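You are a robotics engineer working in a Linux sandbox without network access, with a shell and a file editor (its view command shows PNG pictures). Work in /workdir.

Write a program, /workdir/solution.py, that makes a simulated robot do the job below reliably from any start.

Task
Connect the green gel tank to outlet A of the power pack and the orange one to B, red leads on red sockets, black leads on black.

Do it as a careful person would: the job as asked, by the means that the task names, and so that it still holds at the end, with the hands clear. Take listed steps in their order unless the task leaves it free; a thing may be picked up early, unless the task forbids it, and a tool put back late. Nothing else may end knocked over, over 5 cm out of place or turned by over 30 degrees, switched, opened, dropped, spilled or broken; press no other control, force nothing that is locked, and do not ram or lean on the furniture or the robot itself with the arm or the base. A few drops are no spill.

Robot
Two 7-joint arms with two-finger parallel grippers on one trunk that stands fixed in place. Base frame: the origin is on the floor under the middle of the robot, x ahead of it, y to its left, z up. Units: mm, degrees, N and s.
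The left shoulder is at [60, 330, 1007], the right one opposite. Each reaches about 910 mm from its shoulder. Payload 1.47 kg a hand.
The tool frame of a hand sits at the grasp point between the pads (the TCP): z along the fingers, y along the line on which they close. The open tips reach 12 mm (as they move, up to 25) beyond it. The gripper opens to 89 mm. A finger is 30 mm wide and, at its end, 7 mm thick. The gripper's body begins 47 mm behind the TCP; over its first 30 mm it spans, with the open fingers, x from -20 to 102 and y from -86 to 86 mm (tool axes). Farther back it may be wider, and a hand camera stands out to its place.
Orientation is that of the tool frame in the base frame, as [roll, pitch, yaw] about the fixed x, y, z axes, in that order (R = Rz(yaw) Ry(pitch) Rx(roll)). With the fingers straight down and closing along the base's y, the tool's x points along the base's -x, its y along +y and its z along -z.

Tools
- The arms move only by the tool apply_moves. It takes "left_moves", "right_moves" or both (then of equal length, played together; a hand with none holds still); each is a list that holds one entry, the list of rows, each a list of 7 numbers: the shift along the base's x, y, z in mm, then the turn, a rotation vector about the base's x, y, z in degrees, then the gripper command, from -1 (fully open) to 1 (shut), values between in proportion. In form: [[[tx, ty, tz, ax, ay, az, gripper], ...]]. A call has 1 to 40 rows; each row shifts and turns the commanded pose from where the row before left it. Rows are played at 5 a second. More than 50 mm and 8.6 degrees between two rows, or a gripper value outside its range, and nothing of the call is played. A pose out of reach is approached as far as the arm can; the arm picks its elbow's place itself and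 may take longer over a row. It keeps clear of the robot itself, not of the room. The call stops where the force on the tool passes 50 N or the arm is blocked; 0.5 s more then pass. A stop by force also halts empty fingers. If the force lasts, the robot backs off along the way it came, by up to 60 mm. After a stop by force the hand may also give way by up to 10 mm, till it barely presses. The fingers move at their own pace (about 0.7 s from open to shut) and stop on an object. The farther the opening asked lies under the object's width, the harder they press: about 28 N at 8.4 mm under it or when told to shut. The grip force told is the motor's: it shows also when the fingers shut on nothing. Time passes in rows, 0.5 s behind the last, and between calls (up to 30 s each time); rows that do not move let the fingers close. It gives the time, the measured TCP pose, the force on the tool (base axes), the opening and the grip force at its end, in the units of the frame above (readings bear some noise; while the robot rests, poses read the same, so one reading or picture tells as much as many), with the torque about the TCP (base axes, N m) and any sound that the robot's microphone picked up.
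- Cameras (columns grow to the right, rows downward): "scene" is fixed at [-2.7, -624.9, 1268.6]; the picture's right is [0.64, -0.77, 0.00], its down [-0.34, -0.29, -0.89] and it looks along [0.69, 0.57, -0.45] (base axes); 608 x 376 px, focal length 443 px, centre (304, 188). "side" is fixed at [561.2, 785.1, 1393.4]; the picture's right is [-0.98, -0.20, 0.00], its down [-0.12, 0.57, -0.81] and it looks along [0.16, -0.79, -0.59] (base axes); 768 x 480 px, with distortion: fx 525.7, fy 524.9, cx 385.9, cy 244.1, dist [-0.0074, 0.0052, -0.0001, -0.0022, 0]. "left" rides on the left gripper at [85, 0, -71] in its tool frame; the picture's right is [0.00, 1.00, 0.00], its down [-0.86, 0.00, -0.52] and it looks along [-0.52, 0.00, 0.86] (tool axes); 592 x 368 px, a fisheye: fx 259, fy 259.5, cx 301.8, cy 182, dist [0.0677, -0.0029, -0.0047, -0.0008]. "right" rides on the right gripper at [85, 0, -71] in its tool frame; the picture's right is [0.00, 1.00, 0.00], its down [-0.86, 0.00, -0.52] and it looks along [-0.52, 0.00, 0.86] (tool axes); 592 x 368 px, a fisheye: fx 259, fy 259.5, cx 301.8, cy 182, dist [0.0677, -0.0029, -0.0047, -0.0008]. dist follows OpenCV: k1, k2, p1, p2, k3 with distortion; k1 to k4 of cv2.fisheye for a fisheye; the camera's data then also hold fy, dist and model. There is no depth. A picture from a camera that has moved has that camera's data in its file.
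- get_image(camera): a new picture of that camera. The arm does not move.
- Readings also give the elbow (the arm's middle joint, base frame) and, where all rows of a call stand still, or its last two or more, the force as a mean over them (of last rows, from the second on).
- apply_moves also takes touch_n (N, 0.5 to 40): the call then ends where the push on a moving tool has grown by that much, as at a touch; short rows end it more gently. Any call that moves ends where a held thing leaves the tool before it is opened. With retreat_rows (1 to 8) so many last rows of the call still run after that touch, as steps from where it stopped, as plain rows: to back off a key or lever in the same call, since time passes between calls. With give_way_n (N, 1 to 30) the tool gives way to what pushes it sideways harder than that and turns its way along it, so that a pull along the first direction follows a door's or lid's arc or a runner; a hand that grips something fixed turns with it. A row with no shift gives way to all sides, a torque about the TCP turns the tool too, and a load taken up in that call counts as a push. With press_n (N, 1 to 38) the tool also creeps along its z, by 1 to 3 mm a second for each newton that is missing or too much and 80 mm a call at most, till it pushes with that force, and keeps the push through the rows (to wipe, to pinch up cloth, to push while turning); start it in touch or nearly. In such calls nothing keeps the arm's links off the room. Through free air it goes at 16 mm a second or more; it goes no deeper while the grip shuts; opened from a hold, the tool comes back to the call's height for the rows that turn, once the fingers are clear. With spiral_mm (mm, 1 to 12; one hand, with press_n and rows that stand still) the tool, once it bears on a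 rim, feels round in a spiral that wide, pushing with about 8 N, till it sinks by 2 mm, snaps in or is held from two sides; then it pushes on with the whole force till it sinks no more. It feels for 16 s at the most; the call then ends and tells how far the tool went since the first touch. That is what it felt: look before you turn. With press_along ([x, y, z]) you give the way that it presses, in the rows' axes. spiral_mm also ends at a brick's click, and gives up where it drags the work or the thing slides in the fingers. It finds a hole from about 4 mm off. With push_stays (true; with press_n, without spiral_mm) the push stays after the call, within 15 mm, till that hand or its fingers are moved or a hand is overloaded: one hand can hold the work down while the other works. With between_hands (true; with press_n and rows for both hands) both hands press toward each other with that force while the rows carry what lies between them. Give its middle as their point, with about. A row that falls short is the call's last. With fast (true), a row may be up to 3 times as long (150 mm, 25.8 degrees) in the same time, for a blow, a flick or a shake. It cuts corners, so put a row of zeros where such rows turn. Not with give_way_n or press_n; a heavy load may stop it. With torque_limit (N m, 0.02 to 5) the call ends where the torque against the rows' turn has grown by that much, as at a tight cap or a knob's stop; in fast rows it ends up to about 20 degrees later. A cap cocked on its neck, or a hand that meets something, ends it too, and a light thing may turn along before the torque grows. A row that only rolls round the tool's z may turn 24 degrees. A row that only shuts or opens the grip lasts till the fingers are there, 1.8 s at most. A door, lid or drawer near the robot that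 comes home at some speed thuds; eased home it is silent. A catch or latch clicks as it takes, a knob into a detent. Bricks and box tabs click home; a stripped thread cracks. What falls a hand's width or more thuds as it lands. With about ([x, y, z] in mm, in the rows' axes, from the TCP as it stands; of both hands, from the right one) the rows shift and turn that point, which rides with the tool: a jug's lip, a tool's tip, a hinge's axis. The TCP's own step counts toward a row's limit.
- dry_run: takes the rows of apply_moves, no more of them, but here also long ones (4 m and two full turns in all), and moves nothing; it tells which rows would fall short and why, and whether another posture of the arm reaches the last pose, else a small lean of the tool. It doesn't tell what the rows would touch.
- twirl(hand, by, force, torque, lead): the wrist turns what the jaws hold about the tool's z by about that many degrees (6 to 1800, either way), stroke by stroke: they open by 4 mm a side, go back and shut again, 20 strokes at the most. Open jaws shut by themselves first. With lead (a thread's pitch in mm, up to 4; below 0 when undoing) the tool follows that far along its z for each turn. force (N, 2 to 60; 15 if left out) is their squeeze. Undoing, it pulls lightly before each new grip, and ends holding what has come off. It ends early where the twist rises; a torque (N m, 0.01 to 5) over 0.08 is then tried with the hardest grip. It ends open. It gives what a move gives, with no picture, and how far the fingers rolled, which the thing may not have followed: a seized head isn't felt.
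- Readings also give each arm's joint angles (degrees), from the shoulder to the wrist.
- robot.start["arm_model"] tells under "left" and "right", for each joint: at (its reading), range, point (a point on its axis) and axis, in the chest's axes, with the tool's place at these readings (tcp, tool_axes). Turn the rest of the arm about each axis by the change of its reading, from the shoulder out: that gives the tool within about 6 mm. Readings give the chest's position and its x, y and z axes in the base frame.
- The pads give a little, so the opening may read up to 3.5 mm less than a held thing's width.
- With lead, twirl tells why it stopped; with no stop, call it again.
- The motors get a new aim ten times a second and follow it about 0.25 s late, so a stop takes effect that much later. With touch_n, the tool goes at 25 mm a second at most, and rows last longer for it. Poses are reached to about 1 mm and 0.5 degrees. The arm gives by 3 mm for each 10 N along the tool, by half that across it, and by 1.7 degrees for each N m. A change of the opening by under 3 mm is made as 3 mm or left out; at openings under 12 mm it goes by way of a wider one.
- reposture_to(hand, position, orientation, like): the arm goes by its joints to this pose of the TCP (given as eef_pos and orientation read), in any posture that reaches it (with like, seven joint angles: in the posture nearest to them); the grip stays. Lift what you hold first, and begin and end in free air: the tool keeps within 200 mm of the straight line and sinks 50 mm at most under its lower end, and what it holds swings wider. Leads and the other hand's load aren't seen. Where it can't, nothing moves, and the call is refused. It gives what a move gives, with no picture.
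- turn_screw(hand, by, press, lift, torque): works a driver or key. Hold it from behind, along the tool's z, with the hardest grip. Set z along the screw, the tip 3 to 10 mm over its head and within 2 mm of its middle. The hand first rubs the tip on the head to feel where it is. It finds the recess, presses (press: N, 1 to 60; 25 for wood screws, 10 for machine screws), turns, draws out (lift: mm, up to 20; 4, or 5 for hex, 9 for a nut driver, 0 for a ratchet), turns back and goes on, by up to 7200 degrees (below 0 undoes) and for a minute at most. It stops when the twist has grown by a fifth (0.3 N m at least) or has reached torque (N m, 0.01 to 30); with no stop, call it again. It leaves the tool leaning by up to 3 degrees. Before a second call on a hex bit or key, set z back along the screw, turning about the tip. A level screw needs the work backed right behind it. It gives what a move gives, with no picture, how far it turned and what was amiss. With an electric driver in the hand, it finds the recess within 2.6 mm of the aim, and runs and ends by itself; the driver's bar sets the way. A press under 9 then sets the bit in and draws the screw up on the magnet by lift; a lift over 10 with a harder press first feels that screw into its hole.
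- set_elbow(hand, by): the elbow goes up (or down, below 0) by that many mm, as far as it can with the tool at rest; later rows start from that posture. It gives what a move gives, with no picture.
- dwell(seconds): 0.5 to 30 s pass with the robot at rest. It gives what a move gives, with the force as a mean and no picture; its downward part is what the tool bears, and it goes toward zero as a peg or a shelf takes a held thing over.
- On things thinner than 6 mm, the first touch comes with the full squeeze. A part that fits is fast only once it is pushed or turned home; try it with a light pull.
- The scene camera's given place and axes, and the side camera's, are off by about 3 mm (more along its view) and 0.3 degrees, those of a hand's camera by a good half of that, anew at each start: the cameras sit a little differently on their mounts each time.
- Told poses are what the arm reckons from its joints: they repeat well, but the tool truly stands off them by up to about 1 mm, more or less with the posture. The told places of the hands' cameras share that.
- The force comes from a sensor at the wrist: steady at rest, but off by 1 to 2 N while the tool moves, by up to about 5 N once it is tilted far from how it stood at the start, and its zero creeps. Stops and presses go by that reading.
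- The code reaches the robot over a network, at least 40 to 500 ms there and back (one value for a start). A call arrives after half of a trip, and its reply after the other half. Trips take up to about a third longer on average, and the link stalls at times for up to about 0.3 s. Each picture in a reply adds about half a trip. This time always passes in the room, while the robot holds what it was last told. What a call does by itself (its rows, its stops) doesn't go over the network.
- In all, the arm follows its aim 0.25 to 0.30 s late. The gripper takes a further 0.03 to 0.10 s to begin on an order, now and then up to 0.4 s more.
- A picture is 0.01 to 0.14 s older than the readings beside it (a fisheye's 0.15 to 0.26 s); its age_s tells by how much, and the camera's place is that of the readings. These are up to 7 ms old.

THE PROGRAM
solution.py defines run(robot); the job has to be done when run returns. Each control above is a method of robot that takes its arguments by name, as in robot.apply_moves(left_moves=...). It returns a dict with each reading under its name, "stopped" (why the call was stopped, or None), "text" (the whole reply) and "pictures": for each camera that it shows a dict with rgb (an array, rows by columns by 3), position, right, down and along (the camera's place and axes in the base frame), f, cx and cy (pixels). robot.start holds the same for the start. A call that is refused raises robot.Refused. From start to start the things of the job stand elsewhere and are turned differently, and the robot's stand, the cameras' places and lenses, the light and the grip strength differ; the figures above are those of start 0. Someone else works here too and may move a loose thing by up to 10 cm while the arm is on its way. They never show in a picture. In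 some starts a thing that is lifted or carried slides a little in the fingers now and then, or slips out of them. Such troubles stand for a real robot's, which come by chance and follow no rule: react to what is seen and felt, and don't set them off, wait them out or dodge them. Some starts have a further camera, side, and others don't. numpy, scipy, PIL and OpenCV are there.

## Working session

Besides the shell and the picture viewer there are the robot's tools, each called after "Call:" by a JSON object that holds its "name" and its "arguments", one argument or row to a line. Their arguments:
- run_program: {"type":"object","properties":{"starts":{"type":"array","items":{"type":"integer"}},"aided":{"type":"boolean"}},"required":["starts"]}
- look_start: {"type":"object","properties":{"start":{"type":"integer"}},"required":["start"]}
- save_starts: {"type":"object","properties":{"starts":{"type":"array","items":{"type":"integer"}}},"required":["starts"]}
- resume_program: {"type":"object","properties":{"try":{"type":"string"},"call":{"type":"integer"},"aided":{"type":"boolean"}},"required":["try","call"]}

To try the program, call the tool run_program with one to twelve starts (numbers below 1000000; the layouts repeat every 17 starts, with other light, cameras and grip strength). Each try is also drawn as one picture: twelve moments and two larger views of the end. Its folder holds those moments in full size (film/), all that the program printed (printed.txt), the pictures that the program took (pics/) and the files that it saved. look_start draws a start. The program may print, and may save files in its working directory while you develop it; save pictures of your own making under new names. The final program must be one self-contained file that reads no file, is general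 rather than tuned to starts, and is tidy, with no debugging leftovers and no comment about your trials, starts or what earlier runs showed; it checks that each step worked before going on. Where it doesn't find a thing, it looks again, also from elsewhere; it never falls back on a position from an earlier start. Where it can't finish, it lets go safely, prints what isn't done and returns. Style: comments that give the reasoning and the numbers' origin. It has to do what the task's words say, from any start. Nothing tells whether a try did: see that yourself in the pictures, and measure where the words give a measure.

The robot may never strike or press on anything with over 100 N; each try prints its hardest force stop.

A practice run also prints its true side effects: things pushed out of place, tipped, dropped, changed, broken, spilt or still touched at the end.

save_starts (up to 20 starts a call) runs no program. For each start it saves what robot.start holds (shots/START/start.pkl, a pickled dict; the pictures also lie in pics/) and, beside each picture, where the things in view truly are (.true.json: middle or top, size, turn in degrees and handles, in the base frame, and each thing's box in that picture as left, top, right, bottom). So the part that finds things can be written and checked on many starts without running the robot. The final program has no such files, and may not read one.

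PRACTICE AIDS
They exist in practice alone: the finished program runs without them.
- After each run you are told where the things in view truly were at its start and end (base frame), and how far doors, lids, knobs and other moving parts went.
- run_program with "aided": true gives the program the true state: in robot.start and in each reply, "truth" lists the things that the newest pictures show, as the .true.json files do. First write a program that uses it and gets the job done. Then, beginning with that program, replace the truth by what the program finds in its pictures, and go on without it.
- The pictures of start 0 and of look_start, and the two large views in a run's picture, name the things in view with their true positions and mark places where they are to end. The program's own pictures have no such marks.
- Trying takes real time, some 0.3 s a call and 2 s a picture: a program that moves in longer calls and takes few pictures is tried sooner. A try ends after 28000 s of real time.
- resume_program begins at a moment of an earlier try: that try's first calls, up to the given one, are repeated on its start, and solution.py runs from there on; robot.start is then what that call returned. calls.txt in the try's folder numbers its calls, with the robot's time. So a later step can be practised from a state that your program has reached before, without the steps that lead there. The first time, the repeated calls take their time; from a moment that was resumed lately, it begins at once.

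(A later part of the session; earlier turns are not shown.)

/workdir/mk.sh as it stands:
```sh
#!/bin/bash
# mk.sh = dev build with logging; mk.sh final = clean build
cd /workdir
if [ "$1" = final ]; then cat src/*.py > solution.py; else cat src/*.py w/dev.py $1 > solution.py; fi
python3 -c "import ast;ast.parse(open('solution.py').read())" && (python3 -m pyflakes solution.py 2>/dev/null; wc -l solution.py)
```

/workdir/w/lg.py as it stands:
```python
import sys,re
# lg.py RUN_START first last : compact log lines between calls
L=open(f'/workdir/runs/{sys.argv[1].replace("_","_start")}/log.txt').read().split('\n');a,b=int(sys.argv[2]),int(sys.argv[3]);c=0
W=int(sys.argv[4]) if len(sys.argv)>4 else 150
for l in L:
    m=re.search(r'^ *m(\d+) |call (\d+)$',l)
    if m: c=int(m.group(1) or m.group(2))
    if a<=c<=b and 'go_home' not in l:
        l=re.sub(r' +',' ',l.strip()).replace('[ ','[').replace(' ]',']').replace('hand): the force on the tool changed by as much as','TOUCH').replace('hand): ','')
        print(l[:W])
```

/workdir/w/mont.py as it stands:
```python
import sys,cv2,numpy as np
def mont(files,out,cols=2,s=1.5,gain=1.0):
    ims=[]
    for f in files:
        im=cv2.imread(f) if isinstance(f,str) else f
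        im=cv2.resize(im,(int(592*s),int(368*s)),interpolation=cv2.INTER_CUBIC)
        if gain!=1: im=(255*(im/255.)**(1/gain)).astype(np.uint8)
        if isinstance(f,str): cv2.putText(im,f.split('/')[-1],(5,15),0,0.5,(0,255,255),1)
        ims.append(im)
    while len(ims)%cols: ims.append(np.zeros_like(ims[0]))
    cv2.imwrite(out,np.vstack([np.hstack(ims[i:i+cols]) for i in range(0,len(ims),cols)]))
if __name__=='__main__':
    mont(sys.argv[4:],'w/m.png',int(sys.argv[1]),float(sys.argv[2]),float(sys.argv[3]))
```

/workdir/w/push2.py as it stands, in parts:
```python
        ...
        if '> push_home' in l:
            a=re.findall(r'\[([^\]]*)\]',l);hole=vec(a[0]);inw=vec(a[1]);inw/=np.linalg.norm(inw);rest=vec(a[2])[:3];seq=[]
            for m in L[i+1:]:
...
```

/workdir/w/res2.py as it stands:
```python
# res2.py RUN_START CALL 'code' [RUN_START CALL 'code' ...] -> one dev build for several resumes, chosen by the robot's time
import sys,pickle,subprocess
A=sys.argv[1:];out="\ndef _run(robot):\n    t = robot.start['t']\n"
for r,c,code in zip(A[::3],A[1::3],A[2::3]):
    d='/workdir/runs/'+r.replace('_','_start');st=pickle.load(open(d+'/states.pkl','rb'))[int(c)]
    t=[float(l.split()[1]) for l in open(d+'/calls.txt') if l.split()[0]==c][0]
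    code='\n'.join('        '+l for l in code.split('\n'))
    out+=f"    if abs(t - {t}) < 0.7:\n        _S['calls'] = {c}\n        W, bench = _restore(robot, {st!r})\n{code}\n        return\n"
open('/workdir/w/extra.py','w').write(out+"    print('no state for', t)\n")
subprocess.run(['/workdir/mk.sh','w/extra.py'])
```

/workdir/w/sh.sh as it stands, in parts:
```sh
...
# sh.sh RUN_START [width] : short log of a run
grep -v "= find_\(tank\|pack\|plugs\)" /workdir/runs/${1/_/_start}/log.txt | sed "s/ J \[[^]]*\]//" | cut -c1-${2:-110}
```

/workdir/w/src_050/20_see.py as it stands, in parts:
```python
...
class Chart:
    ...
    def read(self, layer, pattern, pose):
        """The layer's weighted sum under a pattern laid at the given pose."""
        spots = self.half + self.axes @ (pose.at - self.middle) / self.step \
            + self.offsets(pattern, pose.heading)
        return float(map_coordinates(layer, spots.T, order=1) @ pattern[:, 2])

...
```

View /workdir/w/m.png

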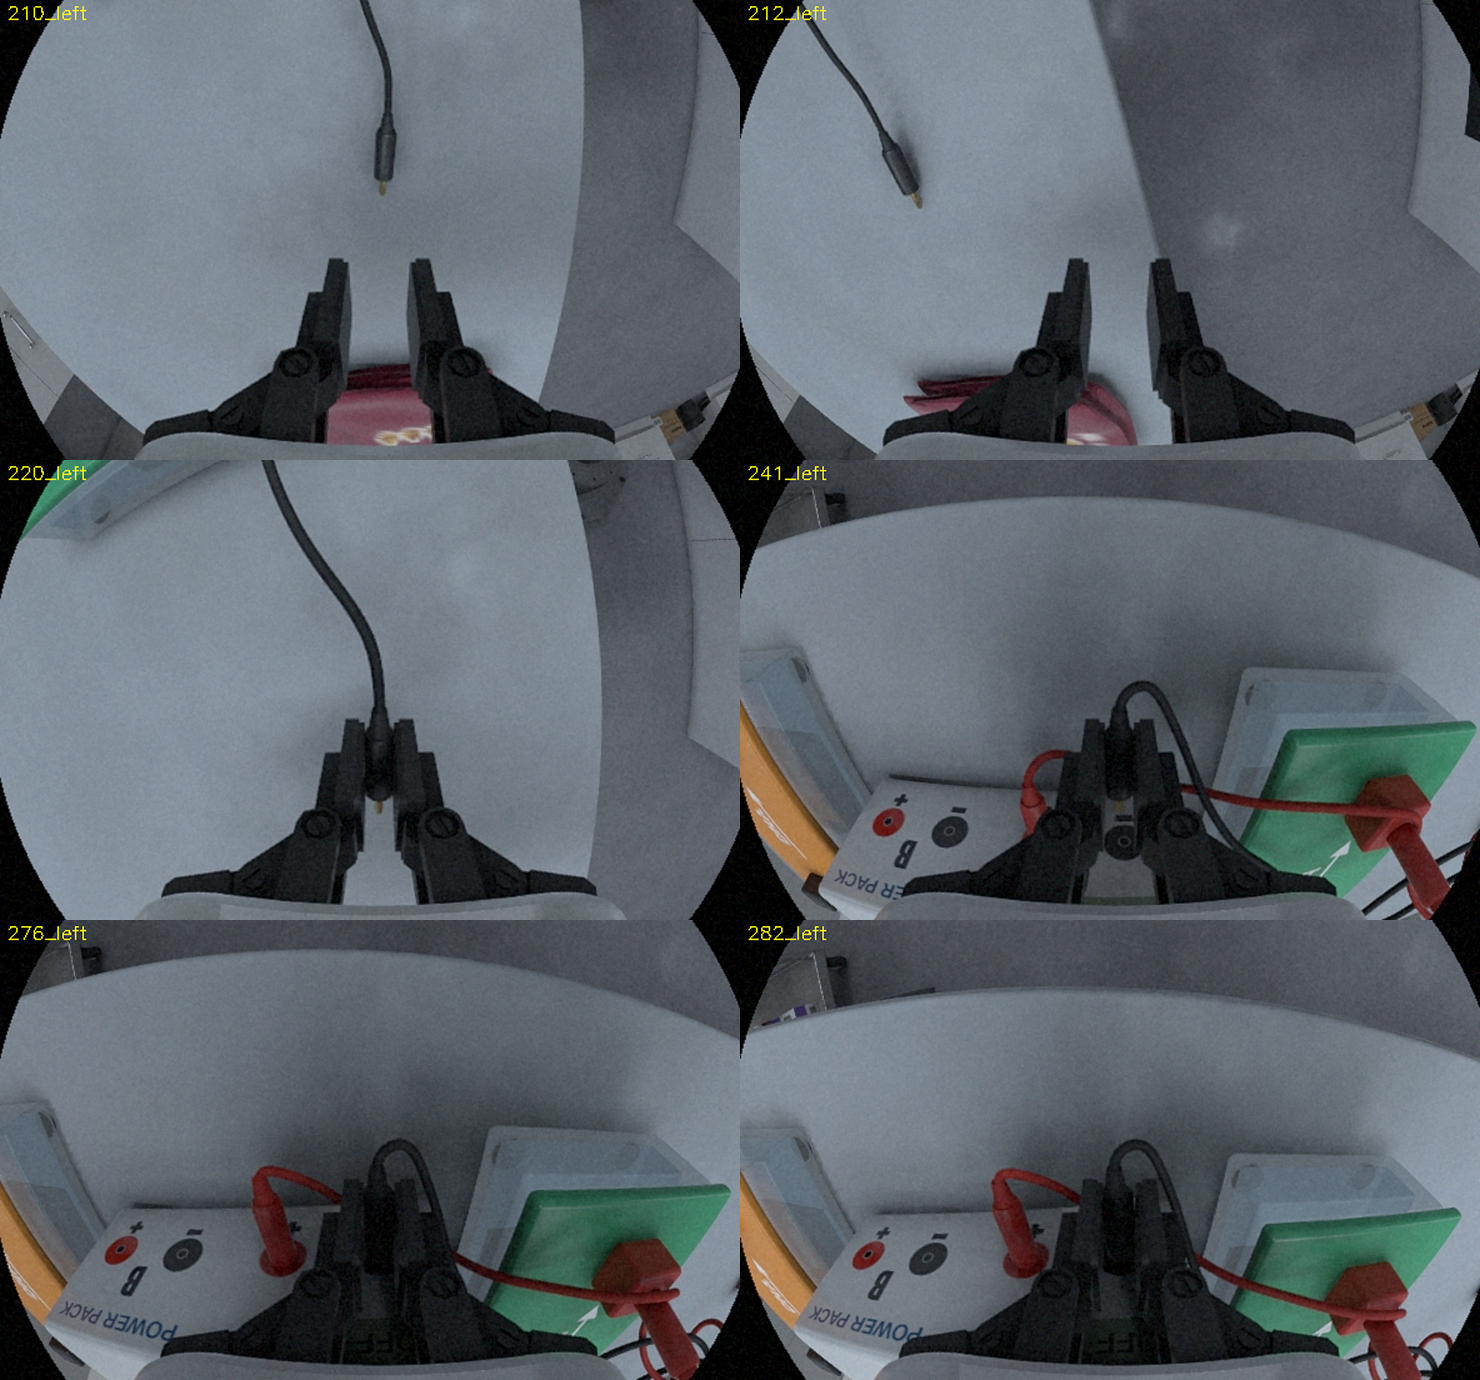

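Call:
{"name": "resume_program", "arguments": {
  "try": "050_start170002",
  "call": 226,
  "aided": true
}}

```text
start 170002: the program ran to its end; ended at 586 s after 2 calls; force stops 0; side effects: gel pack is still touched; gel lead black a is still touched; gel lead red a is still touched; picture: runs/052_start170002/film.png
truly, at the start (base frame, mm): red lead middle [787.0, 304.0, 743.0]; red banana plug middle [637.0, 260.0, 746.0], turned -83.0 degrees; red banana plug middle [636.0, 300.0, 746.0], turned -87.0 degrees; black lead middle [728.0, 312.0, 744.0]; black banana plug middle [575.0, 343.0, 746.0], turned -112.0 degrees; black banana plug middle [593.0, 387.0, 746.0], turned -110.0 degrees; black lead middle [777.0, -348.0, 742.0]; black banana plug middle [640.0, -276.0, 746.0], turned -109.0 degrees; black banana plug middle [625.0, -318.0, 746.0], turned -109.0 degrees; red lead middle [710.0, -502.0, 727.0]; red banana plug middle [588.0, -416.0, 746.0], turned -121.0 degrees; red banana plug middle [565.0, -455.0, 746.0], turned -121.0 degrees; electrophoresis tank middle [666.0, -187.0, 780.0], turned -179.0 degrees; gel power pack middle [727.0, -13.0, 787.0], turned -88.0 degrees
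truly, at the end (base frame, mm): red lead middle [620.0, 152.0, 829.0]; red banana plug middle [596.0, 155.0, 834.0], turned -149.0 degrees; red banana plug middle [643.0, 16.0, 780.0], turned 89.0 degrees; black lead middle [652.0, 155.0, 833.0]; black banana plug middle [745.0, 159.0, 835.0], turned 27.0 degrees; black banana plug middle [642.0, 56.0, 780.0], turned 141.0 degrees; black lead middle [777.0, -348.0, 742.0]; black banana plug middle [640.0, -276.0, 746.0], turned -109.0 degrees; black banana plug middle [625.0, -318.0, 746.0], turned -109.0 degrees; red lead middle [710.0, -502.0, 727.0]; red banana plug middle [588.0, -416.0, 746.0], turned -121.0 degrees; red banana plug middle [565.0, -455.0, 746.0], turned -121.0 degrees; gel power pack middle [732.0, -12.0, 787.0], turned -91.0 degrees; electrophoresis tank middle [670.0, 157.0, 780.0], turned -179.0 degrees; electrophoresis tank middle [666.0, -187.0, 780.0], turned -179.0 degrees; wiring chart middle [973.0, -83.0, 891.0], turned -104.0 degrees
t: 584.5
left_eef_pos: [637.5, 56.0, 798.1]
left_orientation: [179.9, 0.1, -178.2]
left_wrist_force: [-26.1, 0.8, -0.7]
left_torque: [0.01, 0.33, -0.38]
left_gripper_width: 12.0
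left_gripper_force: 27.8
left_joint angles: [24.8, 43.8, 0.8, 82.0, -0.8, 54.1, -152.3]
left_elbow: [277.9, 227.9, 1182.0]
right_eef_pos: [738.8, -20.0, 862.5]
right_orientation: [-179.5, -39.3, 54.8]
right_wrist_force: [3.6, -0.1, 24.9]
right_still pressing with: 25.5
right_torque: [-0.18, -0.21, -0.16]
right_gripper_width: 0.0
right_gripper_force: 22.7
right_joint angles: [-1.9, 48.1, 30.8, 86.1, 8.2, 19.5, -48.5]
right_elbow: [309.1, -310.9, 1168.8]
left joints allow a turn about the tool's z of: [40.0, -350.0]
chest position: [-0.9, -0.0, 1007.0]
chest axes: [[1.0, 0.0, 0.0011], [0.0, 1.0, 0.0], [-0.0011, 0.0, 1.0]]
[('red banana plug', [643.0, 16.0, 780.0], 89.0, 91), ('black banana plug', [642.0, 56.0, 780.0], 141.0, 90), ('gel power pack', [732.0, -12.0, 787.0], -91.0, 0)]
[('red banana plug', [643.0, 16.0, 780.0], 89.0, 91), ('black banana plug', [642.0, 56.0, 780.0], 141.0, 90), ('gel power pack', [732.0, -12.0, 787.0], -91.0, 0)]
```

```bash
cd /workdir && cat > solution.py <<'E'
import numpy as np
def run(robot):
    s = robot.start
    print(s['t'], *(f"{k} {s[k]}" for h in ('left', 'right') for k in (h + '_eef_pos', h + '_wrist_force', h + '_torque')))
    for c in ('left', 'right'):
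        r = robot.get_image(camera=c)
    print([(t['name'], t['centre'], t['yaw'], t['tilt']) for t in r['truth'] if ('plug' in t['name'] or 'pack' in t['name']) and -60 < t['centre'][1] < 100])
E
ls runs/052_start170002/pics; python3 - <<'E'
import sys,cv2,glob
sys.path.insert(0,'w')
from mont import mont
ims=[cv2.imread(f) for f in sorted(glob.glob('runs/052_start170002/pics/*.png'))[-2:]]+[cv2.imread('runs/050_start170002/pics/237_right.png')]+[cv2.imread(sorted(glob.glob('runs/052_start170002/film/*.png'))[-1])]
print([i.shape for i in ims], sorted(glob.glob('runs/052_start170002/film/*')))
ims=[cv2.resize(i,(592,368)) for i in ims]
mont(ims,'w/m.png',2,1.25,1.4)
E
```

```text
268_left.json
268_left.png
269_right.json
269_right.png
[(368, 592, 3), (368, 592, 3), (368, 592, 3), (400, 640, 3)] ['runs/052_start170002/film/00_0s.png', 'runs/052_start170002/film/01_38s.png', 'runs/052_start170002/film/02_67s.png', 'runs/052_start170002/film/03_98s.png', 'runs/052_start170002/film/04_125s.png', 'runs/052_start170002/film/05_159s.png', 'runs/052_start170002/film/06_193s.png', 'runs/052_start170002/film/07_247s.png', 'runs/052_start170002/film/08_307s.png', 'runs/052_start170002/film/09_389s.png', 'runs/052_start170002/film/10_470s.png', 'runs/052_start170002/film/11_586s.png']
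```

View /workdir/w/m.png

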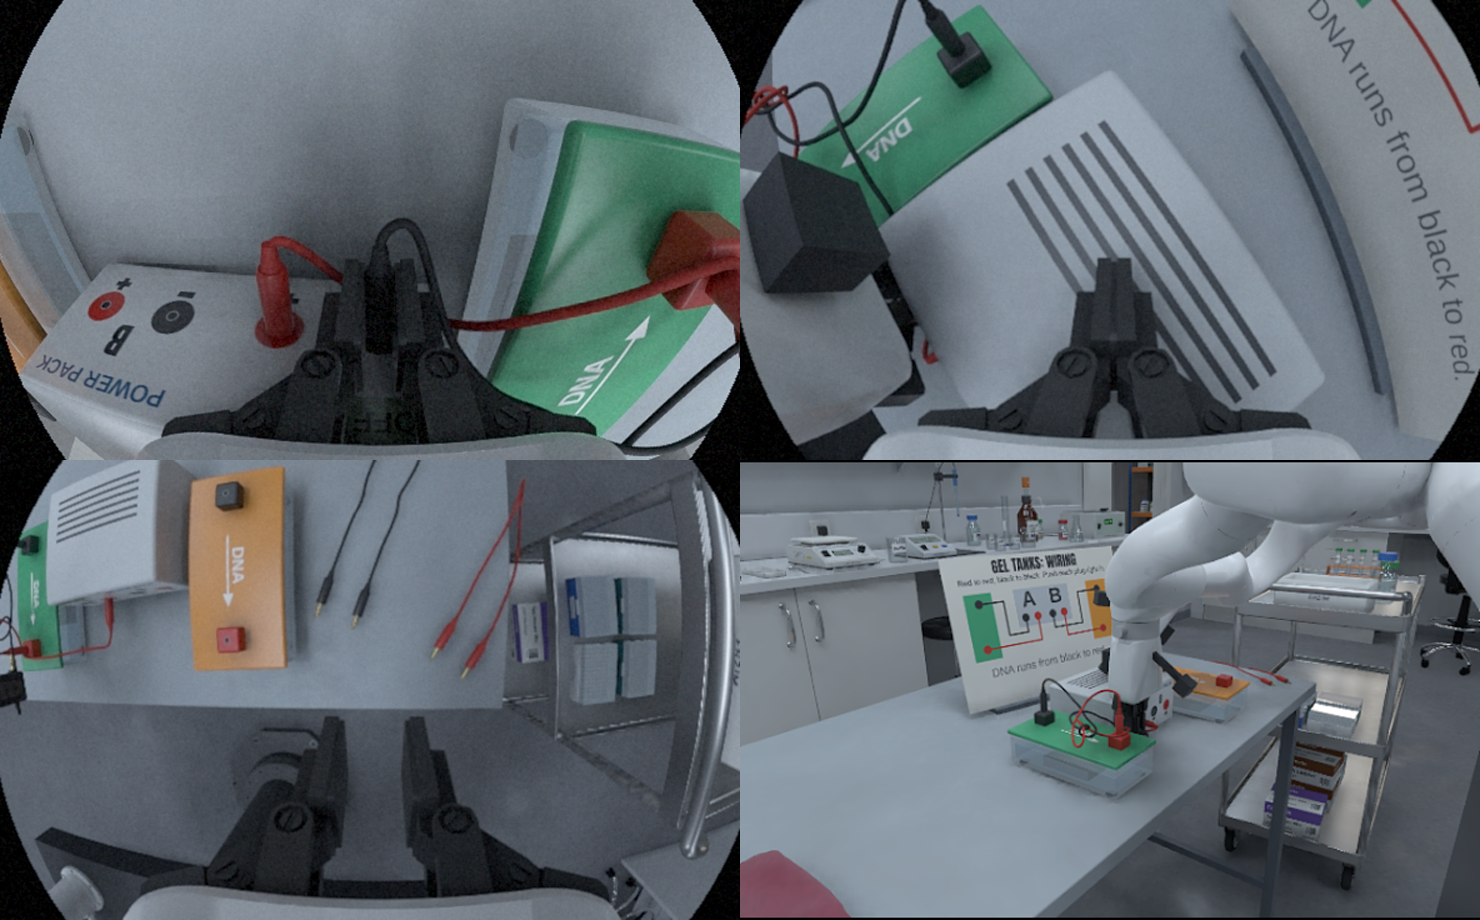

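Call:
{"name": "resume_program", "arguments": {
  "try": "050_start170002",
  "call": 214,
  "aided": true
}}

```text
start 170002: the program ran to its end; ended at 568 s after 2 calls; force stops 0; side effects: gel pack is still touched; gel lead black a is still touched; gel lead red a is still touched; picture: runs/053_start170002/film.png
truly, at the start (base frame, mm): red lead middle [787.0, 304.0, 743.0]; red banana plug middle [637.0, 260.0, 746.0], turned -83.0 degrees; red banana plug middle [636.0, 300.0, 746.0], turned -87.0 degrees; black lead middle [728.0, 312.0, 744.0]; black banana plug middle [575.0, 343.0, 746.0], turned -112.0 degrees; black banana plug middle [593.0, 387.0, 746.0], turned -110.0 degrees; black lead middle [777.0, -348.0, 742.0]; black banana plug middle [640.0, -276.0, 746.0], turned -109.0 degrees; black banana plug middle [625.0, -318.0, 746.0], turned -109.0 degrees; red lead middle [710.0, -502.0, 727.0]; red banana plug middle [588.0, -416.0, 746.0], turned -121.0 degrees; red banana plug middle [565.0, -455.0, 746.0], turned -121.0 degrees; electrophoresis tank middle [666.0, -187.0, 780.0], turned -179.0 degrees; gel power pack middle [727.0, -13.0, 787.0], turned -88.0 degrees
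truly, at the end (base frame, mm): red lead middle [617.0, 152.0, 831.0]; red banana plug middle [596.0, 155.0, 834.0], turned -149.0 degrees; red banana plug middle [637.0, 10.0, 780.0], turned 92.0 degrees; black lead middle [647.0, 152.0, 832.0]; black banana plug middle [745.0, 159.0, 835.0], turned 27.0 degrees; black banana plug middle [623.0, 50.0, 781.0], turned -159.0 degrees; black lead middle [777.0, -348.0, 742.0]; black banana plug middle [640.0, -276.0, 746.0], turned -109.0 degrees; black banana plug middle [625.0, -318.0, 746.0], turned -109.0 degrees; red lead middle [710.0, -502.0, 727.0]; red banana plug middle [588.0, -416.0, 746.0], turned -121.0 degrees; red banana plug middle [565.0, -455.0, 746.0], turned -121.0 degrees; gel power pack middle [727.0, -13.0, 787.0], turned -88.0 degrees; electrophoresis tank middle [670.0, 157.0, 780.0], turned -179.0 degrees; electrophoresis tank middle [666.0, -187.0, 780.0], turned -179.0 degrees; wiring chart middle [973.0, -83.0, 891.0], turned -104.0 degrees
566.3 left_eef_pos [618.0, 50.1, 799.5] left_wrist_force [-2.2, -0.5, -0.7] left_torque [0.02, -0.09, 0.01] right_eef_pos [741.4, -20.1, 862.2] right_wrist_force [8.7, 1.0, 24.1] right_torque [-0.13, -0.34, -0.07]
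[('red banana plug', [637.0, 10.0, 780.0], 92.0, 91), ('black banana plug', [623.0, 50.0, 781.0], -159.0, 88), ('gel power pack', [727.0, -13.0, 787.0], -88.0, 0)]
```

```bash
cd /workdir && cat > w/ps.py <<'E'
import sys,re,glob,numpy as np
# ps.py RUN.. : one line per push at the pack
for r in sys.argv[1:]:
  for d in sorted(glob.glob(f'/workdir/runs/{r}_start*')):
    L=open(d+'/log.txt').read().split('\n');out=[]
    for i,l in enumerate(L):
        m=re.search(r'> push_home (\w+) \[([^\]]*)\] \[([^\]]*)\]',l)
        if not m: continue
        hole=np.array(m.group(2).split(),float);inw=np.array(m.group(3).split(),float)
        if abs(inw[2])>.5: continue
        F=[];X=[];O=[];P=[];j=i+1
        while re.match(r' *m\d+',L[j]):
            v=[np.array(x.split(),float) for x in re.findall(r'\[([^\]]*)\]',L[j])]
            X.append(v[0][0]);F.append(-v[1][0])
            if ' O ' in L[j]: O.append(v[2]);P.append(v[3])
            j+=1
        ok='True' in L[j]
        out.append(f"y{hole[1]:4.0f} F{max(F):3.0f} go{max(X)-X[0]:3.0f} n{len(F):2d} O{O[0][0]:3.0f}>{min(o[0] for o in O):2.0f},{O[0][2]:2.0f} s{P[-1][0]-P[0][0]:3.0f}{'' if ok else ' FAIL'}" if O else 'nohold')
    print(d[-12:].replace('start',''),' | '.join(out))
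E
python3 w/ps.py 022 024 032 045 051
```

```text
2_68000 y   5 F 17 go  8 n10 O  9> 8,24 s -0 | y  47 F 18 go 11 n 9 O  7> 7,25 s  0 | y -48 F 10 go  9 n 8 O 11>11,22 s -0 | y -91 F 19 go 10 n10 O 11>10,22 s -0
2_68001 y-103 F 11 go  9 n 9 O 12>10,24 s -0 | y -61 F 21 go 13 n14 O 11> 9,25 s -0 | y-154 F 16 go  9 n10 O  7> 7,21 s  0 | y-196 F 19 go 12 n13 O 10> 9,21 s -0
2_68002 y   9 F 18 go 11 n 9 O 10> 9,24 s  0 | y -42 F 15 go  9 n10 O  9> 9,23 s  0 | y -84 F 11 go  8 n 8 O  9> 9,22 s  0
2_68004 y   6 F 20 go 11 n 9 O  7> 7,24 s  0 | y  48 F 17 go  9 n10 O  8> 7,24 s  0 | y -45 F 23 go 10 n11 O  9> 9,23 s  0 | y -88 F 12 go  9 n 9 O 12>11,22 s -0
2_68007 y  99 F 14 go 11 n 9 O  8> 8,21 s -0 | y 141 F 17 go 10 n11 O  9> 7,21 s  0 | y  46 F 18 go 11 n10 O 10>10,25 s  0 | y   4 F 11 go  9 n 9 O  9> 9,25 s -0
2_68008 y   6 F 23 go  8 n11 O  9> 9,23 s -0 | y  48 F 14 go 10 n 9 O 11>10,23 s  0 | y -47 F 16 go 10 n10 O  8> 7,23 s  0 | y -89 F 14 go 10 n 9 O  8> 8,23 s  0
2_68012 y  42 F 13 go  7 n 8 O  6> 6,25 s  0 | y   0 F 23 go 11 n10 O 10> 9,23 s  0 | y -52 F 15 go  9 n 9 O  9> 9,23 s -0 | y -93 F 12 go  9 n 9 O  8> 8,24 s  0
2_68013 y   7 F 25 go 11 n11 O  9> 6,24 s -1 | y  50 F 18 go  8 n 9 O  9> 9,24 s -0 | y -46 F  3 go 13 n 6 O  9> 9,23 s  0 FAIL | y -46 F 16 go  9 n 9 O  8> 7,23 s  0 | y -88 F 20 go 12 n10 O 10>10,23 s -0
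2_68014 y  14 F  9 go  8 n 7 O  8> 7,23 s  0 | y  56 F 12 go  8 n 8 O 10>10,23 s  0 | y -38 F 18 go 11 n 9 O  8> 7,23 s  0 | y -80 F 23 go 10 n11 O  9> 8,23 s -0
2_68015 y  -1 F 16 go 10 n 9 O  7> 6,24 s  0 | y  41 F 26 go 10 n11 O 11>10,23 s -0 | y -53 F 19 go 10 n10 O 12>12,22 s  0 | y -95 F  9 go  7 n 7 O  9> 8,23 s  0
2_68016 y  55 F 15 go 10 n 8 O 10> 9,23 s  0 | y  97 F 10 go  7 n 8 O  9> 8,23 s -0 | y   3 F 15 go  8 n10 O  8> 8,26 s  0 | y -38 F 23 go 11 n11 O  9> 8,23 s  0
2_85015 y  -2 F 10 go  8 n 8 O 10>10,24 s  0 | y  40 F 22 go 11 n10 O 11>10,23 s -0 | y -53 F 10 go  8 n 8 O  9> 8,23 s -0 | y -95 F 16 go 11 n12 O 10> 9,23 s  0
_102001 y-104 F  9 go  8 n 8 O 12>11,25 s -0 | y -62 F 19 go 10 n 9 O 11>10,25 s -0 | y-156 F 15 go  8 n 9 O  8> 7,21 s  0 | y-198 F 13 go  8 n 9 O  8> 8,22 s  0
_102002 y  51 F 20 go 11 n10 O 10> 9,23 s  0 | y -42 F 15 go  9 n 9 O 10>10,23 s  0 | y -84 F 19 go 10 n10 O  7> 6,23 s -0
_102003 y  66 F 15 go 10 n 9 O  8> 8,22 s  0 | y 108 F 24 go 11 n10 O  9> 8,23 s  0 | y  13 F 19 go 11 n10 O 10> 9,24 s  0 | y -28 F 16 go 11 n10 O  8> 8,25 s  0
_102005 y  15 F 25 go 10 n11 O  9> 8,24 s -0 | y  57 F 16 go 10 n10 O 10> 9,23 s -0 | y -37 F 20 go 11 n10 O  9> 9,23 s  0 | y -79 F 10 go  7 n 8 O 10> 9,23 s  0
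_102006 y  -3 F 19 go 10 n 9 O  7> 7,24 s  0 | y  39 F 12 go  9 n 9 O 10> 9,23 s -0 | y -55 F 18 go 10 n10 O  8> 7,23 s  0 | y -97 F 12 go  8 n 9 O  9> 9,23 s  0
_102009 y  -3 F 18 go 10 n10 O  7> 5,24 s -0 | y  39 F  9 go  7 n 7 O  8> 7,24 s -0 | y -55 F  7 go  6 n 7 O  9> 8,22 s -0 | y -97 F 20 go 10 n10 O  8> 8,23 s -0
_102010 y  44 F 17 go  7 n 8 O 10> 8,24 s -0 | y   2 F 19 go 11 n10 O 11>10,24 s  0 | y -49 F 10 go  7 n 8 O 10> 8,22 s -0 | y -90 F 11 go  8 n 9 O  7> 7,24 s -0
_102011 y   6 F 19 go 11 n10 O 10> 9,23 s -0 | y  48 F 15 go  9 n 9 O  7> 7,25 s -0 | y -46 F 15 go  9 n 9 O  9> 8,23 s -0 | y -88 F 13 go  8 n 9 O  8> 8,24 s  0
_102012 y  41 F 15 go  9 n10 O 10>10,24 s  0 | y  -0 F 19 go 10 n10 O  8> 8,25 s  0 | y -52 F 18 go 12 n14 O  4> 4,24 s -0 | y -94 F 16 go 10 n10 O  6> 6,24 s  0
_102016 y  55 F 17 go 10 n10 O  8> 7,23 s -0 | y  97 F  9 go  8 n 8 O 10> 9,22 s  0 | y   4 F 21 go 11 n11 O  8> 7,26 s -0 | y -38 F 17 go  8 n 9 O  8> 8,24 s -0
_119001 y-104 F 20 go  9 n16 O 11>10,24 s  0 | y -62 F 18 go 11 n10 O 11> 8,25 s -0 | y-156 F 19 go 11 n10 O  9> 7,21 s  0 | y-197 F 10 go  8 n 9 O  9> 8,21 s  0
_119002 y  10 F 16 go  8 n10 O 10> 9,23 s  0 | y  52 F 22 go 11 n11 O 12>10,22 s -0 | y -44 F 15 go 10 n 9 O  8> 6,24 s -0 | y -85 F 15 go  9 n10 O  8> 8,24 s -0
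_136000 y   5 F 16 go  8 n10 O 10> 9,24 s -0 | y  48 F 18 go 10 n10 O  8> 7,24 s -0 | y -47 F  9 go 10 n 8 O  7> 6,24 s -0 | y -88 F 10 go  8 n 8 O  8> 8,24 s -0
_136001 y-103 F 10 go  9 n 8 O 10> 9,26 s  0 | y -61 F 20 go 10 n10 O  9> 8,26 s -0 | y-155 F 10 go 10 n 8 O 10> 9,20 s -0 | y-197 F 18 go  9 n10 O  8> 7,22 s  0
_136002 y  10 F 12 go  8 n 9 O 10> 8,23 s -0 | y  52 F 24 go  9 n14 O  8> 6,24 s -1 | y -85 F 13 go 10 n 9 O 10> 8,23 s  0
_136003 y  66 F 15 go 11 n 9 O  9> 8,22 s  0 | y 108 F 17 go  7 n 9 O  7> 7,23 s -0 | y  14 F 16 go 10 n 9 O  9> 8,25 s  0 | y -29 F 19 go 12 n13 O 10> 9,25 s -0
_136004 y   6 F  8 go  7 n 7 O  9> 9,23 s  0 | y  48 F 23 go 11 n11 O  8> 7,24 s -1 | y -45 F 17 go 15 n10 O  8> 4,24 s -1 FAIL | y -87 F 23 go  7 n10 O  7> 6,24 s -0
_136007 y  99 F 14 go  9 n 9 O  8> 7,22 s  0 | y  46 F 23 go 12 n12 O  8> 8,25 s -0 | y   5 F 18 go 10 n10 O 12>11,24 s  0
_136009 y  -3 F  9 go  7 n 7 O  8> 8,24 s -0 | y  39 F 17 go 11 n 9 O  8> 6,25 s -0 | y -54 F 32 go  9 n12 O  8> 6,23 s  0 | y -96 F 17 go  9 n 9 O  8> 8,22 s -0
_136010 y   2 F 16 go  9 n 9 O 10> 8,24 s -0 | y  44 F 10 go 10 n 8 O  9> 8,25 s  0 | y -49 F 12 go 10 n 9 O  7> 7,24 s -0 | y -91 F 23 go 11 n12 O  9> 6,23 s -0
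_136012 y  41 F 22 go 11 n12 O  8> 8,24 s -0 | y -51 F 13 go  9 n 9 O  9> 9,23 s  0 | y -94 F  9 go 10 n 8 O  9> 8,24 s  0
_136014 y  56 F 18 go 10 n11 O  9> 9,24 s  0 | y -81 F 20 go 10 n10 O 10>10,22 s  0
_153001 y-103 F 15 go  9 n 9 O  9> 8,26 s -0 | y -61 F 11 go 12 n12 O 11>10,26 s  0 | y-156 F 13 go 10 n 9 O 10>10,21 s -0 | y-198 F 18 go 11 n10 O 10> 9,22 s  0
_153002 y   9 F 23 go 11 n10 O 10> 9,23 s  0 | y  51 F 11 go  9 n 9 O  8> 7,24 s  0 | y -42 F 22 go 10 n11 O 10> 9,22 s  0 | y -84 F 15 go  9 n10 O  8> 7,24 s  0
_153004 y   6 F 18 go 10 n10 O  9> 9,23 s  0 | y  48 F 16 go 10 n10 O  7> 6,25 s -0 | y -47 F 20 go 12 n10 O 10> 9,23 s  0 | y -88 F 28 go 17 n14 O 10> 3,22 s -3
_153005 y  14 F 11 go  8 n 9 O 10>10,23 s  0 | y  56 F 15 go 10 n 9 O  9> 8,23 s  0 | y -38 F 19 go 11 n11 O  9> 8,23 s -0 | y -80 F 14 go 11 n 9 O  9> 8,22 s -0
_153006 y  -3 F 24 go 11 n10 O  8> 7,23 s -0 | y  39 F 16 go  8 n10 O  6> 5,24 s -0 | y -55 F 21 go 10 n10 O  8> 7,22 s -0 | y -97 F 10 go  8 n 8 O  8> 8,23 s  0
_153008 y   5 F 15 go 10 n12 O 10>10,23 s  0 | y  47 F 15 go  9 n10 O 11>10,22 s  0 | y -47 F 14 go 12 n12 O  9> 9,23 s  0 | y -89 F 18 go 10 n 9 O  7> 6,23 s -0
_153011 y   7 F 26 go 10 n12 O 10>10,24 s  0 | y  49 F 14 go  9 n 9 O  9> 9,24 s  0 | y -45 F 11 go  8 n 9 O  8> 7,24 s  0 | y -87 F 13 go 10 n10 O  9> 8,24 s  0
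_153012 y  41 F 22 go 11 n10 O  8> 7,24 s -0 | y  -1 F 24 go 10 n11 O 11>11,24 s  0 | y -52 F 15 go 11 n12 O 10> 9,22 s  0 | y -94 F 16 go  9 n 9 O  8> 8,23 s  0
_153013 y   7 F 26 go  8 n11 O 10> 6,23 s -1 | y  49 F 11 go 10 n 8 O  9> 8,24 s -0 | y -46 F 16 go  9 n10 O  9> 8,23 s  0 | y -88 F 16 go  7 n10 O 10> 9,22 s  0
_153014 y  14 F 10 go 10 n 8 O  9> 9,23 s -0 | y  56 F 21 go 11 n10 O  7> 7,24 s  0 | y -38 F 19 go 10 n10 O 11>11,22 s -0 | y -80 F 16 go  8 n10 O  9> 8,24 s -0
_153015 y  -1 F 18 go  9 n10 O 12>12,23 s  0 | y  41 F 20 go 11 n11 O 12>12,23 s -0 | y -53 F 14 go 10 n 9 O  8> 7,22 s  0 | y -95 F 18 go 10 n10 O  8> 8,22 s  0
_153016 y  55 F 17 go  9 n10 O  9> 8,22 s -0 | y  96 F 17 go 10 n 9 O  8> 6,24 s -0 | y   3 F 18 go 11 n10 O  9> 8,25 s -0 | y -38 F 16 go  8 n 9 O  8> 8,24 s -0
_170002 y   9 F 19 go 12 n10 O  9> 9,24 s  0 | y  51 F 25 go 11 n11 O  9> 8,24 s  0 | y -42 F 11 go  8 n 8 O  8> 7,23 s -0 | y -84 F 15 go  9 n10 O  9> 9,22 s -0
_170013 y   7 F 12 go  9 n 9 O  8> 8,24 s -0 | y  49 F  7 go  7 n 7 O 10>10,23 s  0 | y -45 F 20 go 11 n11 O 11>10,22 s -0 | y -87 F 28 go 11 n16 O  8> 5,23 s -2
```

```bash
cd /workdir && grep "> hold_pack" runs/051_start170002/log.txt; C=$(grep "> hold_pack right (green black" runs/051_start170002/log.txt | awk '{print $NF}'); python3 w/lg.py 051_170002 $((C-1)) $((C+20)) 170; python3 w/res2.py 051_170002 $C 'w = W[1]; hand = w.hand; back = toward(bench.pack.heading)
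def pack():
    hand.look(); return [(t["centre"], t["yaw"]) for t in _S["truth"] if "pack" in t["name"]]
w.hold_pack(Socket("green", "black", True))
print(hand.tcp, hand.wrench - w.rest, pack())
for b in (12, 15, 18, 21, 24, 27):
    push = -24 * UP - b * back
    for _ in range(2): st = hand.bear(push, w.HEEL, w.rest)
    print(b, st, hand.tcp, (hand.wrench - w.rest)[:3], hand.compliance()[:3, :3] @ push, pack())
    if st: break
w.release_pack()'; echo $C
```

```text
  > hold_pack right (green red True) call 97
  > hold_pack right (green black True) call 221
  > hold_pack left (orange black True) call 323
  > hold_pack left (orange red True) call 418
m220 l t540 2 [611.3 50.1 798.6] F [-1.1 -0.4 -0.3] w 11.2 J [22 40 6 89 -5 51 -148]
m221 l t542 5 [617.3 49.7 799.5] F [-4.4 0. -0.2] w 10.8 J [22 41 6 87 -5 52 -148]
< enter ([650.4 51.3 779.4] [-1.1 -0.4 -0.3 0.1 -0.1 -0.])
> hold_pack right (green black True) call 221
m222 r t545 14 [742. -21.3 891.9] F [-0.3 0.9 0.8] w 0.0 J [-2 45 30 86 10 22 -48]
m223 r t549 14 [742.3 -21.4 862.2] F [-0.6 0.5 1.7] w 0.0 J [-2 48 30 86 9 19 -50] TOUCH
m224 r t550 3 [741.4 -21.8 862.3] F [3.1 0.9 12.5] w 0.0 J [-2 48 31 87 10 18 -50]
m225 r t552 4 [741.5 -21.7 862.3] F [10.5 2.9 24.6] w 0.0 J [-2 48 31 86 9 19 -50]
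m226 r t555 10 [741.6 -21.7 862.3] F [8.7 1.6 24.4] w 0.0 J [-2 48 31 86 9 19 -50] push_stays
> push_home left [650.4 51.3 779.4] [1. 0. 0.] [-1.1 -0.4 -0.3 0.1 -0.1 -0.] call 226
m227 l t557 3 [618.1 49.9 799.3] F [-7.2 0.2 0.3] w 11.2 O [9.1 1.7 24.2] [741.5 -21.7 862.3] J [22 41 6 87 -5 52 -148]
m228 l t558 3 [618.9 50. 799.4] F [-7.8 0. -1.] w 11.2 O [8.5 1.5 24.6] [741.5 -21.7 862.3] J [22 41 6 87 -5 52 -148]
m229 l t560 3 [621.8 50.3 799.8] F [-8. -0.6 0.1] w 11.2 O [9.3 1.9 24.1] [741.5 -21.7 862.3] J [22 42 6 86 -5 53 -149]
m230 l t561 3 [622.8 50.4 799.5] F [-10.3 -0.9 0.7] w 11.2 O [9.2 1.7 24.2] [741.5 -21.7 862.3] J [22 42 6 86 -5 53 -148]
m231 l t563 3 [623.4 49.9 799.5] F [-14.1 -0.1 0.8] w 11.2 O [9.5 1.7 24.] [741.5 -21.7 862.3] J [22 42 6 85 -5 53 -148]
m232 l t564 3 [623.7 50.3 799.3] F [-15.4 -1.7 -0.3] w 11.2 O [9.2 1.6 24.2] [741.5 -21.7 862.3] J [22 42 6 86 -5 52 -148]
m233 l t566 3 [624.5 50.2 799.5] F [-19.4 -0.1 -1.7] w 11.2 O [9.8 1.9 23.7] [741.5 -21.7 862.3] J [22 42 6 85 -5 53 -148]
m234 l t567 3 [626.8 50.5 799.6] F [-20.9 -1.9 -1.9] w 11.2 O [9.9 1.8 23.7] [741.5 -21.7 862.3] J [22 42 6 85 -5 53 -148]
m235 l t569 3 [629.4 50.5 799.6] F [-24.7 -1. 0.2] w 11.2 O [9.7 1.8 23.8] [741.5 -21.7 862.3] J [21 43 6 84 -5 54 -148] snap
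m236 l t570 4 [629.4 50.6 799.6] F [0.8 -2.4 -0.5] w 11.2 O [8.7 1.5 24.4] [741.5 -21.7 862.3] J [21 43 6 84 -5 54 -149]
m237 l t572 3 [629.4 50.5 799.6] F [-2.9 1.1 0.3] w 11.2 O [8.8 1.6 24.2] [741.5 -21.7 862.3] J [22 43 6 84 -5 54 -148]
< push_home True
m238 l t573 1 [629.5 49.1 799.8] F [-2.3 -1.7 -0.2] w 21.6 O [8.6 1.6 24.4] [741.5 -21.7 862.3] J [22 43 6 83 -5 54 -148]
> release_pack right call 238
m239 r t576 7 [741.4 -21. 862.8] F [-0.3 0.9 0.6] w 0.0 J [-2 48 31 86 9 19 -50]
m240 r t577 3 [741.7 -21. 862.5] F [-0.2 1. 0.8] w 0.0 J [-2 48 31 87 10 18 -50]
m241 r t582 18 [548.8 -337.2 1030.6] F [0.1 1.1 0.4] w 22.0 J [-33 -14 30 126 11 47 -9]
> withdraw left (green black True) call 241
1651 solution.py
221
```

Call:
{"name": "resume_program", "arguments": {
  "try": "051_start170002",
  "call": 221,
  "aided": true
}}

```text
start 170002: the program ran to its end; ended at 580 s after 22 calls; force stops 0; side effects: gel lead black a is still touched; gel lead red a is still touched; picture: runs/054_start170002/film.png
truly, at the start (base frame, mm): red lead middle [787.0, 304.0, 743.0]; red banana plug middle [637.0, 260.0, 746.0], turned -83.0 degrees; red banana plug middle [636.0, 300.0, 746.0], turned -87.0 degrees; black lead middle [728.0, 312.0, 744.0]; black banana plug middle [575.0, 343.0, 746.0], turned -112.0 degrees; black banana plug middle [593.0, 387.0, 746.0], turned -110.0 degrees; black lead middle [777.0, -348.0, 742.0]; black banana plug middle [640.0, -276.0, 746.0], turned -109.0 degrees; black banana plug middle [625.0, -318.0, 746.0], turned -109.0 degrees; red lead middle [710.0, -502.0, 727.0]; red banana plug middle [588.0, -416.0, 746.0], turned -121.0 degrees; red banana plug middle [565.0, -455.0, 746.0], turned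 -121.0 degrees; electrophoresis tank middle [666.0, -187.0, 780.0], turned -179.0 degrees; gel power pack middle [727.0, -13.0, 787.0], turned -88.0 degrees
truly, at the end (base frame, mm): red lead middle [599.0, 133.0, 816.0]; red banana plug middle [596.0, 155.0, 835.0], turned -153.0 degrees; red banana plug middle [638.0, 10.0, 780.0], turned 92.0 degrees; black lead middle [602.0, 145.0, 824.0]; black banana plug middle [746.0, 160.0, 834.0], turned 10.0 degrees; black banana plug middle [624.0, 50.0, 780.0], turned 92.0 degrees; black lead middle [777.0, -348.0, 742.0]; black banana plug middle [640.0, -276.0, 746.0], turned -109.0 degrees; black banana plug middle [625.0, -318.0, 746.0], turned -109.0 degrees; red lead middle [710.0, -502.0, 727.0]; red banana plug middle [588.0, -416.0, 746.0], turned -121.0 degrees; red banana plug middle [565.0, -455.0, 746.0], turned -121.0 degrees; electrophoresis tank middle [671.0, 158.0, 780.0], turned -178.0 degrees; gel power pack middle [727.0, -13.0, 787.0], turned -88.0 degrees; electrophoresis tank middle [666.0, -187.0, 780.0], turned -179.0 degrees; wiring chart middle [973.0, -83.0, 891.0], turned -104.0 degrees
[741.5 -21.2 862.2] [ 8.9  1.  24.   0.1 -0.3  0. ] [([727.0, -13.0, 787.0], -88.0)]
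12 False [740.2 -21.7 862.2] [10.5  0.5 25.3] [-13.7   1.5 -28.3] [([727.0, -13.0, 787.0], -88.0)]
15 False [738.9 -21.4 862.4] [12.2 -1.2 25.7] [-15.5   2.4 -29.1] [([727.0, -13.0, 787.0], -88.0)]
18 False [733.9 -21.3 862.1] [12.5 -1.3 26. ] [-17.4   3.2 -29.7] [([727.0, -13.0, 787.0], -88.0)]
21 True [726.2 -20.7 862.2] [ 0.2  0.4 -0.1] [-19.3   4.  -30.2] [([727.0, -13.0, 787.0], -88.0)]
```

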